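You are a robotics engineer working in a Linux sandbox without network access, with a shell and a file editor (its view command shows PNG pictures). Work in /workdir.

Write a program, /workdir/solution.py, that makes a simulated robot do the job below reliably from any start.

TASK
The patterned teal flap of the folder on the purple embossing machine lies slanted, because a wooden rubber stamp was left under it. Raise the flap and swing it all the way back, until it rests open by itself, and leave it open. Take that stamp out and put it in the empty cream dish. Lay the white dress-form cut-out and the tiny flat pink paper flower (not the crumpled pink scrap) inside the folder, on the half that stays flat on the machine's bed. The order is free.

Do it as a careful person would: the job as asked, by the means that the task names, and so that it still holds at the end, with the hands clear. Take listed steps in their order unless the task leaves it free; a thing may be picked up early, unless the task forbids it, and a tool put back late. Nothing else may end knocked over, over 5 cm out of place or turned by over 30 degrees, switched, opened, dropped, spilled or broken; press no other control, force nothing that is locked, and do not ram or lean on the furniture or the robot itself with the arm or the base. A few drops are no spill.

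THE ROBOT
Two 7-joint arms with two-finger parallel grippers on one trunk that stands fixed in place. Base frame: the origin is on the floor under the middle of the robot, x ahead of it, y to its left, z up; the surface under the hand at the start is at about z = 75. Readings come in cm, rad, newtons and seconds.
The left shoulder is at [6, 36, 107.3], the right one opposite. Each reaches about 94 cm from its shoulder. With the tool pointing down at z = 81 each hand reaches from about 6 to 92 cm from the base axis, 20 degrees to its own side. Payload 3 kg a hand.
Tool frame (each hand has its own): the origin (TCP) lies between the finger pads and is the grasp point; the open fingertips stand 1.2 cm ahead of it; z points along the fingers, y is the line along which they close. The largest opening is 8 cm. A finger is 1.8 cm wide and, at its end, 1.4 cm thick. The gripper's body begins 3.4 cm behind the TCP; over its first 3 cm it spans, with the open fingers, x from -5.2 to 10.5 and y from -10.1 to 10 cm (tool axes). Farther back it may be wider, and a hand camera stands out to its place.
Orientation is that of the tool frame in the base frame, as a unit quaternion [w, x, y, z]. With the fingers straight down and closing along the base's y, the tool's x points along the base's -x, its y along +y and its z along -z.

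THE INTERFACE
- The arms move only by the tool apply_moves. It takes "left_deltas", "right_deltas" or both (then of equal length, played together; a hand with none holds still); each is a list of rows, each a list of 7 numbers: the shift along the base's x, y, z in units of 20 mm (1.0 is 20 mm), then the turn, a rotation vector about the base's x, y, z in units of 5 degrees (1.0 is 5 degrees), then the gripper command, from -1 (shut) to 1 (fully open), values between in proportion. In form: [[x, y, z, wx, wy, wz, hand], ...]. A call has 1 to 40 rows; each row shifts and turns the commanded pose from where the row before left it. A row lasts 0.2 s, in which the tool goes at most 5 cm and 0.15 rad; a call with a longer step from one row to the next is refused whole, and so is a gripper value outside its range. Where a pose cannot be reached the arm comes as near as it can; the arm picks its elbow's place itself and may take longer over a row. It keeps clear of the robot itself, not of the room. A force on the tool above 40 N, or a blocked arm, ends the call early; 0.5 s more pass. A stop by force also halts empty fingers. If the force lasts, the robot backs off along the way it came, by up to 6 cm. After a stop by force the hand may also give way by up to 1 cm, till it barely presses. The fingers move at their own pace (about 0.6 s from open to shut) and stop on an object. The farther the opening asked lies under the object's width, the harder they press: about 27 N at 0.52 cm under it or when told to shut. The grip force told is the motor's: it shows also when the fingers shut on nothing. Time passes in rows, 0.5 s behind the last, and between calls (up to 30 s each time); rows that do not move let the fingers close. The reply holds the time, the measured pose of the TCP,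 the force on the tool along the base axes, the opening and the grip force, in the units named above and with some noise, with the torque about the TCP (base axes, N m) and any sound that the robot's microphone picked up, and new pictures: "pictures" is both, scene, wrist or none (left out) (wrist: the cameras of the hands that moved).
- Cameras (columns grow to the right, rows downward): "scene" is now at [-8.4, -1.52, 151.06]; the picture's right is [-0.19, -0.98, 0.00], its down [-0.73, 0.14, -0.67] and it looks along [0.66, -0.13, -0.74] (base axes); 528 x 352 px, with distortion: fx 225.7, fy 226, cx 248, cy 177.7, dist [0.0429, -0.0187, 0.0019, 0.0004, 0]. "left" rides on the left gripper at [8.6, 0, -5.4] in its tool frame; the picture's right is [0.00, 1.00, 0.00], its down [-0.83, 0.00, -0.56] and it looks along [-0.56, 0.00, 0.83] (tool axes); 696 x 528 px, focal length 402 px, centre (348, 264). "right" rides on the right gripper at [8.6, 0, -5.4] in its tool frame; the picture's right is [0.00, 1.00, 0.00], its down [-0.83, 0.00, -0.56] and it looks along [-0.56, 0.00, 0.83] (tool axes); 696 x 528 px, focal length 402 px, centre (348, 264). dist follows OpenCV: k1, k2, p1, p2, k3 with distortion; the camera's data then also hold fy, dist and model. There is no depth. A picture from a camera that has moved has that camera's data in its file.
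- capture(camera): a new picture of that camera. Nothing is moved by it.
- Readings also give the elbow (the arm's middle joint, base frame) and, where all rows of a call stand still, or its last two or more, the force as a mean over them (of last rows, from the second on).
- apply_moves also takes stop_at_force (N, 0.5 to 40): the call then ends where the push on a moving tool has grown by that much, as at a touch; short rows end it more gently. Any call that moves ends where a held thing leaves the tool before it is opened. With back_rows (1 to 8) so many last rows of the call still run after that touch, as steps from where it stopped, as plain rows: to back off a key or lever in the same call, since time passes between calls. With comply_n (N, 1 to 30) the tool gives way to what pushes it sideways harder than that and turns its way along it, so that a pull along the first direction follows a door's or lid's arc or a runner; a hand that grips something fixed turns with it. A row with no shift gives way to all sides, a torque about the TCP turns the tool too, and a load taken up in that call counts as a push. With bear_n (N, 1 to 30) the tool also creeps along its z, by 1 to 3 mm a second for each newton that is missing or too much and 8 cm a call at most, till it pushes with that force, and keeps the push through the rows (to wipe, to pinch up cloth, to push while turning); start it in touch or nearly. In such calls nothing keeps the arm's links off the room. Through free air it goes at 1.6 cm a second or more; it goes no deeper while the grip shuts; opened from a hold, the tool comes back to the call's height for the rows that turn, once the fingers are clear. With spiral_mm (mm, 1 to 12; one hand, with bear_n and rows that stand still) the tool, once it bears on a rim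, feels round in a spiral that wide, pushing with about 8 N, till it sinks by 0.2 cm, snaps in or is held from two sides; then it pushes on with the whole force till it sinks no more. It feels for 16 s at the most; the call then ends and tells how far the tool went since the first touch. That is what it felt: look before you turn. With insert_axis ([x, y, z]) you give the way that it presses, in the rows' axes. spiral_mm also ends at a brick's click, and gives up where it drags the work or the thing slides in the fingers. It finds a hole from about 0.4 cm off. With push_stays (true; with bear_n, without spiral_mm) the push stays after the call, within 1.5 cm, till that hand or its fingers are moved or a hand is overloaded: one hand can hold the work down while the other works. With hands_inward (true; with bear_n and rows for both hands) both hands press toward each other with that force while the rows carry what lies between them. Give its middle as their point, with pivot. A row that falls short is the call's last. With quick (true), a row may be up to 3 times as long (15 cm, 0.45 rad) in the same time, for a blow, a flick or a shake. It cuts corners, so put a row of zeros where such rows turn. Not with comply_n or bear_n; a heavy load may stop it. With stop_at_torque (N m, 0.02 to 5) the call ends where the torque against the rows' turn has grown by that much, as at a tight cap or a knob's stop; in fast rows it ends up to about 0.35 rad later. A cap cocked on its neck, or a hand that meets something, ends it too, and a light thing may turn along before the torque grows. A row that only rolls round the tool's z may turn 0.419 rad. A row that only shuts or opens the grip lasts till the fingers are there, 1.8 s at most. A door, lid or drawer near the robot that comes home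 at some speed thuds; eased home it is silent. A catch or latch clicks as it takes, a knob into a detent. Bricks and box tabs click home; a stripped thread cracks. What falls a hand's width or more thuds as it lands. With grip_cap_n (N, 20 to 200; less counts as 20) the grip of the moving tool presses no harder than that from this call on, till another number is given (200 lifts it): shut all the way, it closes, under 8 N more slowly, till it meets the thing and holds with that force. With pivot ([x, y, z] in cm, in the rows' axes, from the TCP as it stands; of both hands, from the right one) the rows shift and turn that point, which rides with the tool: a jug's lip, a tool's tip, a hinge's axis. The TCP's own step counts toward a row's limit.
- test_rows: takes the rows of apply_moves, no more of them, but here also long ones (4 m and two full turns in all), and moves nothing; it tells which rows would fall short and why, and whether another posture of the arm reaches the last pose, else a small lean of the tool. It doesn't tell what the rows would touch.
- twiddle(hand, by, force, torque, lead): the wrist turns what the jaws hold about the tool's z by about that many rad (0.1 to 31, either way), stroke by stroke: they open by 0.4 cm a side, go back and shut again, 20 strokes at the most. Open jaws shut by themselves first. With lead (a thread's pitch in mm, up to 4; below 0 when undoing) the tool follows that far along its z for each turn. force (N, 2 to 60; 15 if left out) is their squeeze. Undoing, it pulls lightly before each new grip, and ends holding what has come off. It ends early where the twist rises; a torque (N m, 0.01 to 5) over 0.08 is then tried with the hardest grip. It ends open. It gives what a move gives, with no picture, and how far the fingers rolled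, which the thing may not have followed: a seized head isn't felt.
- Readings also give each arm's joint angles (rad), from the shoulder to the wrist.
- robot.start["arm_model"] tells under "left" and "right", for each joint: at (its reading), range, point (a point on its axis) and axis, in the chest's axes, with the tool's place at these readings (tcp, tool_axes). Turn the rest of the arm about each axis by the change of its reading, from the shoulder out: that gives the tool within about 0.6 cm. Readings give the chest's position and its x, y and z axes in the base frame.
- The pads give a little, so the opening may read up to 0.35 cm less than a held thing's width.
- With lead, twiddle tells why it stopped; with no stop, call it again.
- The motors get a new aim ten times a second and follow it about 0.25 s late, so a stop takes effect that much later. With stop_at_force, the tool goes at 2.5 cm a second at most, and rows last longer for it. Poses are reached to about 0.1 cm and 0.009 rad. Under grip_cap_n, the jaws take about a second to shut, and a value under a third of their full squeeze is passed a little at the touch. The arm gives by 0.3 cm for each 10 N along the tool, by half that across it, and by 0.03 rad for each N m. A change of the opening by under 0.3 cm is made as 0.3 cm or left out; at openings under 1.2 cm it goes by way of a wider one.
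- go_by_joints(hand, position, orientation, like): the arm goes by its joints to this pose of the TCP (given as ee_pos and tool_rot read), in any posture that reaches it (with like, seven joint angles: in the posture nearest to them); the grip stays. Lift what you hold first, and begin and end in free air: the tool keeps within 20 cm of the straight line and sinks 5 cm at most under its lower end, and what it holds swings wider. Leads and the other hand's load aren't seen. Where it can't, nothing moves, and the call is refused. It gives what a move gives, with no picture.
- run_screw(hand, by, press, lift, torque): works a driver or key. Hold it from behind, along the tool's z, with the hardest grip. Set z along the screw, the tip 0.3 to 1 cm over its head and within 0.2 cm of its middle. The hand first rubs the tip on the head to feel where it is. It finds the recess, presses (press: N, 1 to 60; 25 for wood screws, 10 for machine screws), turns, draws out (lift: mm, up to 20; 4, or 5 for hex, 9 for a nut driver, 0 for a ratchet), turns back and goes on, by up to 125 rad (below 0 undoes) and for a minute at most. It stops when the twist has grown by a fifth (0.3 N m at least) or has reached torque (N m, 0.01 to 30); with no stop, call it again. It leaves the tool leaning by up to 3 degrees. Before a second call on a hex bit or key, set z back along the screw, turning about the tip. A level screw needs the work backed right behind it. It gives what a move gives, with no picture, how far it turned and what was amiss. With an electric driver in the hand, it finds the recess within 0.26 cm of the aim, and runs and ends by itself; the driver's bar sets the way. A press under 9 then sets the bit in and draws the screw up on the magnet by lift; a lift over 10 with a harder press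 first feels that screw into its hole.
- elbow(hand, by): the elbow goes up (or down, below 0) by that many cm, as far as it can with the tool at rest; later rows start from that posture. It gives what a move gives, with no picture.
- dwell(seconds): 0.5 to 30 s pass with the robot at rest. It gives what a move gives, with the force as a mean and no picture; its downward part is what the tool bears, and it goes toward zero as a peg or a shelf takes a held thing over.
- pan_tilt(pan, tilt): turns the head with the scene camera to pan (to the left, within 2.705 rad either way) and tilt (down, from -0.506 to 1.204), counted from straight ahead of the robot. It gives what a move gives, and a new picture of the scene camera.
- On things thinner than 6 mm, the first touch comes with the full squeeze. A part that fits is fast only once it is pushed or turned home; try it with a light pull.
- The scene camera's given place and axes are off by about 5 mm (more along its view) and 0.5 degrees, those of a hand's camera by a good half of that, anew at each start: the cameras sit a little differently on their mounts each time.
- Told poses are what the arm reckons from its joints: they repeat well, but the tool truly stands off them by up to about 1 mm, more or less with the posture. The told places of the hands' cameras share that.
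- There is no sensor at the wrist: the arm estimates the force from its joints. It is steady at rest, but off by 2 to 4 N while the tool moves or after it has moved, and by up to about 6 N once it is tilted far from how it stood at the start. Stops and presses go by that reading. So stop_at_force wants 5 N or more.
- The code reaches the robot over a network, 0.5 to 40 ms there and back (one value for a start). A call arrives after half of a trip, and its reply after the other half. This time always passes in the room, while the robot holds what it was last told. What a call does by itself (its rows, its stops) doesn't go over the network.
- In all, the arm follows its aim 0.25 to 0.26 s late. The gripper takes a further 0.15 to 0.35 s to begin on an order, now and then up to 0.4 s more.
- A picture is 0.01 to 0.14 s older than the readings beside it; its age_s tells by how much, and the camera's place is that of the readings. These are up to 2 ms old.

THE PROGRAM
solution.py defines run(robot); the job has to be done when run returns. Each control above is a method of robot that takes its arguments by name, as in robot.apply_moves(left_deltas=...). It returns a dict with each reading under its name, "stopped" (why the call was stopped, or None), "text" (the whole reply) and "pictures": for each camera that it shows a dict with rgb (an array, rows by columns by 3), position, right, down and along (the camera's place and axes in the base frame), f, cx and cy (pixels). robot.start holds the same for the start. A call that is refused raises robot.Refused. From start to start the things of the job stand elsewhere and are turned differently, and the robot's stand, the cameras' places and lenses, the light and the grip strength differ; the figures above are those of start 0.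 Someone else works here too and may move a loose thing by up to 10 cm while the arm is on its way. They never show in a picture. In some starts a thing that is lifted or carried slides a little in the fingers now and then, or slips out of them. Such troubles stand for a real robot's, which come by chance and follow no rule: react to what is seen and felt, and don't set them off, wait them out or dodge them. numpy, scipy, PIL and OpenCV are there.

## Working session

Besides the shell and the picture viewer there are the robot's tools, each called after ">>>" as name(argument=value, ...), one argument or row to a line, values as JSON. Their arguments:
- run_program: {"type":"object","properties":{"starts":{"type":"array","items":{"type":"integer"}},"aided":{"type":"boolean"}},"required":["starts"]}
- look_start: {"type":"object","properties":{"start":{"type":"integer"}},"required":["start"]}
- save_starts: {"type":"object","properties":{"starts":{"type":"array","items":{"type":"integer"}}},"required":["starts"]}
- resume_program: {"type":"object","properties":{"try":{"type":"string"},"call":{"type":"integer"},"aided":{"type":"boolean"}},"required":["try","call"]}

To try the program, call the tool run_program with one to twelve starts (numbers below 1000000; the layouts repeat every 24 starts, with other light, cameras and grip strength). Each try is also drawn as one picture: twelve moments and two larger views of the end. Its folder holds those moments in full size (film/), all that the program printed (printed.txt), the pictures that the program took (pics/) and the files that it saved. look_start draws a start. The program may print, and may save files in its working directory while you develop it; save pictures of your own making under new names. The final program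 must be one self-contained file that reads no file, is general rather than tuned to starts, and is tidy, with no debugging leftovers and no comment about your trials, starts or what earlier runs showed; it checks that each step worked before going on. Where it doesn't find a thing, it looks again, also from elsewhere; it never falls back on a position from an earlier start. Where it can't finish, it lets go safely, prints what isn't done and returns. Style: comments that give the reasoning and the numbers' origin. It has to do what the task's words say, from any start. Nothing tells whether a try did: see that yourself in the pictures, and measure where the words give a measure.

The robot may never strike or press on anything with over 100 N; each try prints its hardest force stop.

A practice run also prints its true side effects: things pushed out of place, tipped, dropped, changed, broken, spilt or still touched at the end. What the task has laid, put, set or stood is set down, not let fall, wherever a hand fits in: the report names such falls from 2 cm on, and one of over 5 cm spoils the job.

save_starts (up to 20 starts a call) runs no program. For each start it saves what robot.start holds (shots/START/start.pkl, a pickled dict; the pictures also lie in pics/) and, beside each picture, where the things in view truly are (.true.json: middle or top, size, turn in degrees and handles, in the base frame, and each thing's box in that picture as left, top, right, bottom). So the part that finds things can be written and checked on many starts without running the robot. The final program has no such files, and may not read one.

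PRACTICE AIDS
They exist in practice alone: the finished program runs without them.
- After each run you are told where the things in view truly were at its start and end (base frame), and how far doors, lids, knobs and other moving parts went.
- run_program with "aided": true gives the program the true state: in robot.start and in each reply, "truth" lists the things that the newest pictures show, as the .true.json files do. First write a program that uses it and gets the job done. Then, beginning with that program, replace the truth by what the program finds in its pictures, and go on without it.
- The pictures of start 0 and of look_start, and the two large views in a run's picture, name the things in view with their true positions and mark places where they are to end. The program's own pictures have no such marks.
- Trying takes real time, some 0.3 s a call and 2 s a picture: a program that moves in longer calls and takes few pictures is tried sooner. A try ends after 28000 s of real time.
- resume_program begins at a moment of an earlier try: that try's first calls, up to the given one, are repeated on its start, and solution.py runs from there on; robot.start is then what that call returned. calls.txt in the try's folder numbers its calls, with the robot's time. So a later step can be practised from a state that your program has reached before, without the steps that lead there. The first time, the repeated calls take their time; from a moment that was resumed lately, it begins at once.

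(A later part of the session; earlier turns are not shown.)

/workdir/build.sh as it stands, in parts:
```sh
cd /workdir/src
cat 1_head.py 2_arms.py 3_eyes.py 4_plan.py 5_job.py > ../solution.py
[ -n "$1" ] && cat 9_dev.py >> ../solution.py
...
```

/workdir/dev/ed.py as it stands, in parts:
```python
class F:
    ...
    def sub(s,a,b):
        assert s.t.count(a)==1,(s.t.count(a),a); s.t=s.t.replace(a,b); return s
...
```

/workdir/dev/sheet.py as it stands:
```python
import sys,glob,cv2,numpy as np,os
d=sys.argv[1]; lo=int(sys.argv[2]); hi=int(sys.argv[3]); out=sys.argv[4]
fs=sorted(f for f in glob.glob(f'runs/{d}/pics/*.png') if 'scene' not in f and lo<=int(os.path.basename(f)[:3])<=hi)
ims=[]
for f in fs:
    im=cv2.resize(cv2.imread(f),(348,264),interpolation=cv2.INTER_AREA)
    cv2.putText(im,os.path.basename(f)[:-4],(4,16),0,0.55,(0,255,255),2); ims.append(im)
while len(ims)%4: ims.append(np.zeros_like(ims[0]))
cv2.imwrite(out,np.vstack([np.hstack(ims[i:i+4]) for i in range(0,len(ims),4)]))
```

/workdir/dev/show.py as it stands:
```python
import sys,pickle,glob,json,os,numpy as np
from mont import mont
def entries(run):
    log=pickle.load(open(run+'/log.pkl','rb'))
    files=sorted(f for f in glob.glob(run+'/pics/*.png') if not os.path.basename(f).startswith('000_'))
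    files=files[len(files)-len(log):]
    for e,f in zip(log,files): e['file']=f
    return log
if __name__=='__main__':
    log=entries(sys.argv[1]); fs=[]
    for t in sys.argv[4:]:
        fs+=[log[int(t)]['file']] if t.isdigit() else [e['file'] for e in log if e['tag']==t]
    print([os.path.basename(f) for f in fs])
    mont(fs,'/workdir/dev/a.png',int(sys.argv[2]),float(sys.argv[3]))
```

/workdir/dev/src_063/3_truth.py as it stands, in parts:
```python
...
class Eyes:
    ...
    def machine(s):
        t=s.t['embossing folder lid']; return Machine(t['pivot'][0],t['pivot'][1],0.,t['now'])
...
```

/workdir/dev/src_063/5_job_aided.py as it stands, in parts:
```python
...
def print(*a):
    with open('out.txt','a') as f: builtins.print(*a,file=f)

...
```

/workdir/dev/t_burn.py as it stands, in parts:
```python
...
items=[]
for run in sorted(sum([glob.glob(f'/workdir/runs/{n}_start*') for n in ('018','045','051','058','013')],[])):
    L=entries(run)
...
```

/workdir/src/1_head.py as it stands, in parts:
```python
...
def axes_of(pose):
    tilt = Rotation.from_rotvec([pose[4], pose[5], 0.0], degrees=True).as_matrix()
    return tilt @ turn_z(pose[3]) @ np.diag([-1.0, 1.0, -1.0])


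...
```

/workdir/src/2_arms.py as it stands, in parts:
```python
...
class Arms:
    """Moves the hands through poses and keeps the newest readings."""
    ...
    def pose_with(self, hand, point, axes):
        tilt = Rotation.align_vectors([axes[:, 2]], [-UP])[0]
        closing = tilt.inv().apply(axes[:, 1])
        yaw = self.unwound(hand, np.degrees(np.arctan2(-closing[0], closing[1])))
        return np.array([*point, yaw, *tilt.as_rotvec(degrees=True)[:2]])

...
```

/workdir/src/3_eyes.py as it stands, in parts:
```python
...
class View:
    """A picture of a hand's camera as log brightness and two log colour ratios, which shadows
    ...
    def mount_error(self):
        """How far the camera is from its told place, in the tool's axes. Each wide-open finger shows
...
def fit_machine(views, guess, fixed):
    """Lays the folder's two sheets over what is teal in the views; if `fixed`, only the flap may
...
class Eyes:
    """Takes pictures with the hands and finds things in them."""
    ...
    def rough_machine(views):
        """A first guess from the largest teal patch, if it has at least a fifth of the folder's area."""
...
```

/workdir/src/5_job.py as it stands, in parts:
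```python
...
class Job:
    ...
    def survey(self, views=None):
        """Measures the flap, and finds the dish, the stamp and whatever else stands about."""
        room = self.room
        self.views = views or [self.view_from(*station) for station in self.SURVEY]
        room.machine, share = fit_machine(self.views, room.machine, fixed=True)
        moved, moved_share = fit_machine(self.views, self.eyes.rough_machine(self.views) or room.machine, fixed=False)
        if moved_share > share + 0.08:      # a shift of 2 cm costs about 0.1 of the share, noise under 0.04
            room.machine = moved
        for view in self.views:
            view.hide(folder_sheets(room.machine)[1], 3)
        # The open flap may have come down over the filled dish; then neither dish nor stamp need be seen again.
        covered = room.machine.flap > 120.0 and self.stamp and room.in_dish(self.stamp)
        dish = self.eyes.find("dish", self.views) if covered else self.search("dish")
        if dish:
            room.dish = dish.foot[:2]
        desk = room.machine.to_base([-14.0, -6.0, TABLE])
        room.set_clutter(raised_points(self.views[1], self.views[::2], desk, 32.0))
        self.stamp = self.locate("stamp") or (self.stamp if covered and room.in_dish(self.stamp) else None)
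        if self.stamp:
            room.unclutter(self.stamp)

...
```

```bash
cd /workdir; python3 dev/sheet.py 072_start165 100 160 dev/a.png; grep -n "machine\|^281\|^3[0-9][0-9]" runs/072_start165/out.txt | tail -40 | cut -c1-200
```

```text
1:9   machine [76.25  3.96  0.04 21.71  0.93] [ 0.15 -0.14  1.21]
2:9   machine [76.25  3.96  0.04 22.    0.93] [ 0.15 -0.14  1.5 ]
3:9   machine [76.25  3.96  0.04 21.71  0.93] [ 0.15 -0.14  1.21]
8:59   machine [76.25  3.96  0.04 98.    0.47] [ 0.15 -0.14  0.6 ]
9:59   machine [76.11  4.12  0.27 96.85  0.49] [ 0.01  0.02 -0.55]
22:125   machine [76.25  3.96  0.04 98.    0.69] [ 0.15 -0.14  0.6 ]
23:125   machine [76.1   4.1   0.16 96.81  0.7 ] [-0.    0.   -0.59]
28:166   machine [ 76.25   3.96   0.04 150.     0.79] [ 0.15 -0.14  0.  ]
29:166   machine [ 76.14   4.09  -0.48 149.4    0.8 ] [ 0.04 -0.01 -0.6 ]
43:224   machine [ 76.25   3.96   0.04 150.     0.78] [ 0.15 -0.14  0.  ]
44:224   machine [ 76.09   4.1   -0.12 149.01   0.79] [-0.01  0.   -0.99]
58:281   machine [ 76.25   3.96   0.04 150.     0.66] [ 0.15 -0.14  0.  ]
59:281   machine [78.29 17.23 -0.29 63.87  0.81] [  2.19  13.13 -86.13]
60:281   find dish 3 pic 21 fit 0.56 rival 0.00 (array([62.74, 15.62, 75.  ]), 0) [ 0.14 -0.18  0.  ]
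61:281   find stamp 3 pic 21 fit 0.34 rival 0.17 (array([62.74, 15.38, 76.2 ]), 90) [ 0.14 -0.32  0.4 ]
62:281 survey 559 cpu 9
63:281 swing (101.0, ('left', array([75.26, 11.91, 89.86, -1.8 , 25.98, -6.88]), array([ 75.3 ,  19.55,  90.88,   0.48, -10.97,  -7.99]))) cpu 0
64:321   machine [78.29 17.23 -0.29 19.    0.67] [   2.19   13.13 -131.  ]
65:321   machine [ 76.05   4.1   -0.25 150.13   0.91] [-0.05 -0.    0.13]
66:321   find dish 3 pic 24 fit 0.60 rival 0.28 (array([62.54, 15.68, 75.  ]), 0) [-0.06 -0.12  0.  ]
67:321   find stamp 3 pic 24 fit 0.49 rival 0.16 (array([62.62, 15.68, 76.2 ]), 92) [ 0.02 -0.02  0.4 ]
68:321 survey 32 cpu 10
69:321   find form 3 pic 24 fit 0.22 rival 0.00 None 
70:345   find form 1 pic 25 fit 0.53 rival 0.18 (array([74.54, -5.4 , 78.9 ]), 0) [ 0.24 -0.    0.  ]
71:345   find flower 3 pic 25 fit 0.56 rival 0.17 (array([72.1, -0.4, 78.9]), 16) [-0.1 -0.   0. ]
72:354 Done: the flap lies open, the stamp is in the dish, the form and the flower are in the folder.
```

View /workdir/dev/a.png

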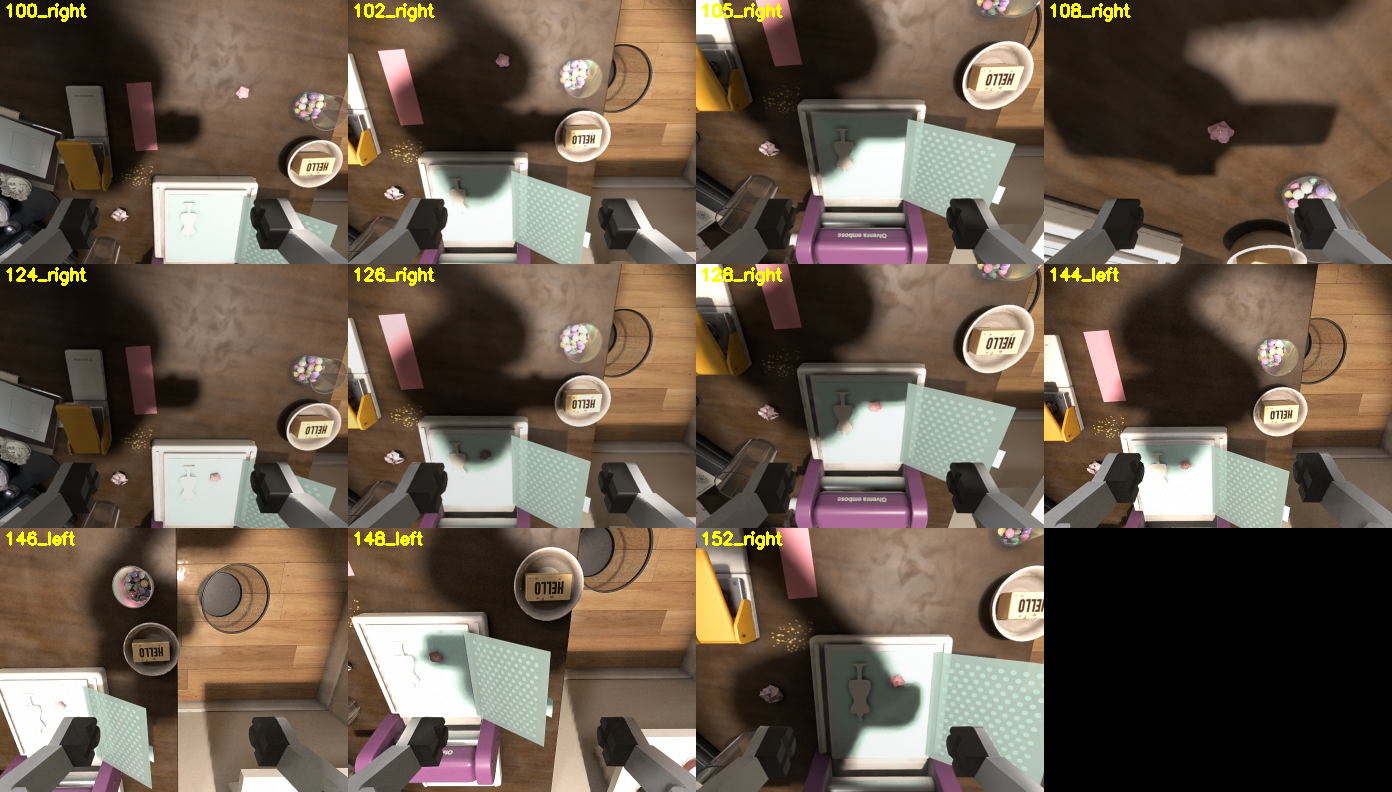

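```bash
cd /workdir; cat dev/data.py; ls runs | sed 's/_start.*//' | sort | uniq -c | awk '{printf "%s:%s ", $2, $1}'; echo; cat runs/064_start162/pics/004_right.json 2>/dev/null || ls runs/064_start162/pics | head
```

```text
import pickle,glob,json,numpy as np
from PIL import Image
from show import entries
def all_entries(pattern='/workdir/runs/00[789]_start*'):
    out=[]
    for run in sorted(glob.glob(pattern)):
        known={}
        for e in entries(run):
            for t in e['truth'] or []: known[t['name']]=t
            e['known']=dict(known); e['seen']={t['name']:t for t in e['truth'] or []}; e['run']=run.split('/')[-1]
            out.append(e)
    return out
def picture(e): return dict(e['pic'],rgb=np.array(Image.open(e['file']).convert('RGB')))
def start_entries(starts=range(24)):
    from truth import truth
    out=[]
    for s in starts:
        st=pickle.load(open(f'/workdir/shots/{s}/start.pkl','rb'))
        for c in ('left','right'):
            p=dict(st['pictures'][c]); p.pop('rgb')
            seen={t['name']:t for t in json.load(open(f'/workdir/shots/{s}/pics/000_{c}.true.json'))['things']}
            out.append(dict(tag='start',cam=c,pic=p,file=f'/workdir/shots/{s}/pics/000_{c}.png',known=truth(s),seen=seen,width=8.,run=f'shot{s}',rgb=st['pictures'][c]['rgb']))
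    return out
_p=picture
def picture(e): return dict(e['pic'],rgb=e['rgb']) if 'rgb' in e else _p(e)
003:1 004:1 005:2 006:2 007:1 008:6 009:12 010:1 011:2 012:2 013:12 014:8 015:6 016:8 017:6 018:12 019:1 020:1 021:1 022:1 023:1 024:1 025:1 026:1 027:1 028:1 029:1 030:1 031:1 032:1 033:1 034:1 035:1 036:1 037:1 038:1 039:1 040:1 041:1 042:1 043:1 044:1 045:12 046:1 047:1 048:1 049:1 050:1 051:12 052:6 053:12 054:1 055:1 056:1 057:1 058:12 059:1 060:6 061:1 062:1 063:12 064:12 065:1 066:1 067:1 068:1 069:1 070:1 071:1 072:4 
000_left.json
000_left.png
000_right.json
000_right.png
000_scene.json
000_scene.png
003_right.json
003_right.png
006_right.json
006_right.png
```

```bash
cd /workdir; cat runs/064_start162/pics/003_right.json; echo; cat > dev/surveys.py <<'EOF'
# all survey triples of a run, from the pictures' own camera data
import sys,glob,json,os
sys.argv=sys.argv[:1]
exec(open('/workdir/dev/replay.py').read().split("if __name__")[0])
def load(f):
    j=json.load(open(f[:-4]+'.json')); j=j.get('camera',j)
    pic=dict(j,rgb=np.array(Image.open(f).convert('RGB')))
    C=np.array([j['right'],j['down'],j['along']]); T=np.array([[0,1,0],[-.83,0,-.56],[-.56,0,.83]]); T/=np.linalg.norm(T,axis=1)[:,None]
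    A=C.T@T; u,_,vt=np.linalg.svd(A); A=u@vt
    p=np.array(j['position'])-A@[8.6,0,-5.4]
    hand='left' if 'left' in f else 'right'
    return pic,Arms.pose_with(Arms,hand,p,A)
def view_of(f):
    pic,pose=load(f); v=View(pic,pose,8.0); v.position=v.position+axes_of(pose)@v.mount_error(); return v
def surveys(run):
    fs=sorted(f for f in glob.glob(run+'/pics/*.png') if 'scene' not in f and not os.path.basename(f).startswith('000'))
    P=[load(f)[1] for f in fs]; out=[]
    for i in range(len(fs)-2):
        if abs(P[i][2]-101)<1 and abs(P[i+1][2]-101)<1 and abs(P[i+2][2]-99)<1 and np.abs(P[i+1][:2]-P[i][:2]-[4,14]).max()<2: out.append(fs[i:i+3])
    return out
EOF
cat > dev/t_shift2.py <<'EOF'
import sys; part=int(sys.argv[1])
exec(open('/workdir/dev/surveys.py').read())
cv2.setNumThreads(1); out=[]; rng=np.random.default_rng(part)
runs=sorted(sum([glob.glob(f'/workdir/runs/{n}_start*') for n in ('072','064','063','053')],[]))[::-1]
for run in runs[part::2]:
    S=surveys(run); first=[view_of(f) for f in S[0]]; m0,_=fit_machine(first,Eyes.rough_machine(first),False)
    for k,fs in enumerate(S):
        vs=[view_of(f) for f in fs]
        a,sa=fit_machine(vs,m0,True); b,sb=fit_machine(vs,m0,False)
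        d=rng.uniform(3,10); h=rng.uniform(0,6.28); m1=replace(m0,x=m0.x+d*np.cos(h),y=m0.y+d*np.sin(h))
        c,sc=fit_machine(vs,m1,True); e,se=fit_machine(vs,m1,False)
        print(run[-12:],k,'still: flap %.0f share %.2f gain %.2f off %.1f'%(a.flap,sa,sb-sa,np.hypot(a.x-b.x,a.y-b.y)),'| moved %.1f gain %.2f off %.1f dflap %.0f'%(d,se-sc,np.hypot(e.x-m0.x,e.y-m0.y),e.flap-a.flap),flush=True)
EOF
(timeout 550 python3 dev/t_shift2.py 0 > /tmp/s0.txt 2>&1 &  timeout 550 python3 dev/t_shift2.py 1 > /tmp/s1.txt 2>&1; wait); cat /tmp/s0.txt /tmp/s1.txt | wc -l; head -20 /tmp/s0.txt
```

```text
{"position": [54.4, -13.57, 108.16], "right": [-0.003, 1.0, 0.0026], "down": [0.9382, 0.002, 0.3462], "along": [0.3462, 0.0034, -0.9382], "f": 402.2, "cx": 348.0, "cy": 264.0, "age_s": 0.028}
256
072_start170 0 still: flap 22 share 0.93 gain 0.00 off 0.0 | moved 7.5 gain 0.97 off 0.0 dflap 0
072_start170 1 still: flap 98 share 0.66 gain 0.01 off 0.2 | moved 3.3 gain 0.30 off 0.2 dflap -1
072_start170 2 still: flap 98 share 0.89 gain 0.01 off 0.2 | moved 8.7 gain 0.86 off 0.2 dflap -1
072_start170 3 still: flap 150 share 0.96 gain 0.01 off 0.1 | moved 7.2 gain 0.54 off 0.1 dflap 0
072_start170 4 still: flap 150 share 0.87 gain 0.01 off 0.1 | moved 6.8 gain 0.56 off 0.1 dflap -0
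072_start170 5 still: flap 150 share 0.85 gain 0.00 off 0.1 | moved 8.7 gain 0.56 off 0.1 dflap -1
072_start162 0 still: flap 23 share 0.94 gain 0.00 off 0.0 | moved 9.0 gain 0.54 off 0.0 dflap -0
072_start162 1 still: flap 99 share 0.73 gain 0.01 off 0.1 | moved 8.1 gain 0.33 off 0.1 dflap -1
072_start162 2 still: flap 99 share 0.94 gain 0.00 off 0.1 | moved 9.0 gain 1.16 off 0.1 dflap -0
072_start162 3 still: flap 150 share 0.96 gain 0.00 off 0.1 | moved 5.1 gain 0.62 off 0.1 dflap -0
072_start162 4 still: flap 150 share 0.89 gain 0.00 off 0.1 | moved 3.2 gain 0.17 off 0.1 dflap -0
072_start162 5 still: flap 150 share 0.88 gain 0.00 off 0.1 | moved 7.7 gain 0.85 off 0.1 dflap -0
064_start170 0 still: flap 23 share 0.93 gain 0.00 off 0.0 | moved 7.3 gain 1.00 off 0.0 dflap -1
064_start170 1 still: flap 98 share 0.65 gain 0.01 off 0.2 | moved 10.0 gain 0.81 off 0.2 dflap -1
064_start170 2 still: flap 98 share 0.88 gain 0.02 off 0.2 | moved 7.8 gain 0.88 off 0.2 dflap -1
064_start170 3 still: flap 150 share 0.96 gain 0.01 off 0.1 | moved 7.8 gain 0.82 off 0.1 dflap -1
064_start170 4 still: flap 150 share 0.87 gain 0.01 off 0.2 | moved 3.9 gain 0.32 off 0.2 dflap -0
064_start170 5 still: flap 150 share 0.87 gain 0.01 off 0.1 | moved 6.7 gain 0.42 off 0.1 dflap -0
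064_start170 6 still: flap 150 share 0.85 gain 0.01 off 0.1 | moved 6.4 gain 0.57 off 0.1 dflap -1
064_start168 0 still: flap 22 share 0.94 gain -0.00 off 0.0 | moved 9.5 gain 1.23 off 0.0 dflap 0
```

```bash
cd /workdir; cat /tmp/s0.txt /tmp/s1.txt > /tmp/s.txt; echo "still, gain>0.03 or off>0.5:"; awk '$9>0.03 || $11>0.5' /tmp/s.txt; echo "lowest shares"; sort -k7 -n /tmp/s.txt | head -8; echo "moved not recovered"; awk '$16<=0.08 || $18>0.6' /tmp/s.txt; grep -c . /tmp/s.txt; grep -i "error\|Trace" /tmp/s.txt; cut -d' ' -f1 /tmp/s.txt | sort -u | wc -l; grep 072_start165 /tmp/s.txt
```

```text
still, gain>0.03 or off>0.5:
lowest shares
064_start165 1 still: flap 99 share 0.49 gain 0.02 off 0.2 | moved 4.3 gain 0.51 off 0.1 dflap -1
072_start165 1 still: flap 98 share 0.51 gain 0.01 off 0.2 | moved 4.0 gain 0.58 off 0.2 dflap -1
064_start164 1 still: flap 98 share 0.54 gain 0.02 off 0.3 | moved 5.1 gain 0.53 off 0.3 dflap -2
064_start165 2 still: flap 99 share 0.55 gain 0.02 off 0.2 | moved 4.3 gain 0.50 off 0.2 dflap -1
064_start159 1 still: flap 98 share 0.59 gain 0.02 off 0.2 | moved 5.6 gain 0.33 off 0.2 dflap -2
063_start150 1 still: flap 99 share 0.61 gain 0.01 off 0.2 | moved 5.7 gain 0.55 off 0.2 dflap -1
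053_start125 1 still: flap 99 share 0.62 gain 0.01 off 0.1 | moved 7.6 gain 0.94 off 0.1 dflap -1
053_start126 1 still: flap 99 share 0.63 gain 0.01 off 0.2 | moved 6.2 gain 0.38 off 0.2 dflap -1
moved not recovered
256
40
072_start165 0 still: flap 22 share 0.93 gain 0.00 off 0.1 | moved 6.6 gain 0.28 off 0.0 dflap -0
072_start165 1 still: flap 98 share 0.51 gain 0.01 off 0.2 | moved 4.0 gain 0.58 off 0.2 dflap -1
072_start165 2 still: flap 98 share 0.75 gain 0.01 off 0.2 | moved 5.2 gain 0.75 off 0.1 dflap -1
072_start165 3 still: flap 150 share 0.82 gain 0.00 off 0.1 | moved 8.8 gain 1.07 off 0.1 dflap -1
072_start165 4 still: flap 150 share 0.78 gain 0.01 off 0.2 | moved 6.8 gain 0.55 off 0.2 dflap -1
072_start165 5 still: flap 150 share 0.69 gain 0.01 off 0.1 | moved 8.3 gain 1.10 off 0.1 dflap -1
072_start165 6 still: flap 151 share 0.90 gain 0.00 off 0.2 | moved 5.3 gain 0.52 off 0.2 dflap -1
```

```bash
cd /workdir; PYTHONPATH=/workdir/dev python3 - <<'EOF'
from ed import *
with F('5_job.py') as f:
    f.sub('''        moved, moved_share = fit_machine(self.views, self.eyes.rough_machine(self.views) or room.machine, fixed=False)
        if moved_share > share + 0.08:      # a shift of 2 cm costs about 0.1 of the share, noise under 0.04
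            room.machine = moved
''','''        # The machine itself may have been moved: 2 cm cost about 0.1 of the share, noise under 0.04. A fit
        # that is off by the flap's width has merely taken the open flap for the flat half.
        moved, moved_share = fit_machine(self.views, room.machine, fixed=False)
        if moved_share > share + 0.08 and np.hypot(moved.x - room.machine.x, moved.y - room.machine.y) < 11.0:
            room.machine = moved
''')
EOF
bash build.sh; awk 'length>120' solution.py; grep -n "open(\|pickle\|truth\|import" solution.py; cp solution.py dev/plain_073.py; cp -r src dev/src_073
```

```text
1494 ../solution.py
10:import itertools
11:from collections import Counter
12:from contextlib import suppress
13:from dataclasses import dataclass, replace
14:from functools import partial
16:import cv2
17:import numpy as np
18:from scipy import ndimage, optimize
19:from scipy.spatial import cKDTree
20:from scipy.spatial.transform import Rotation
```

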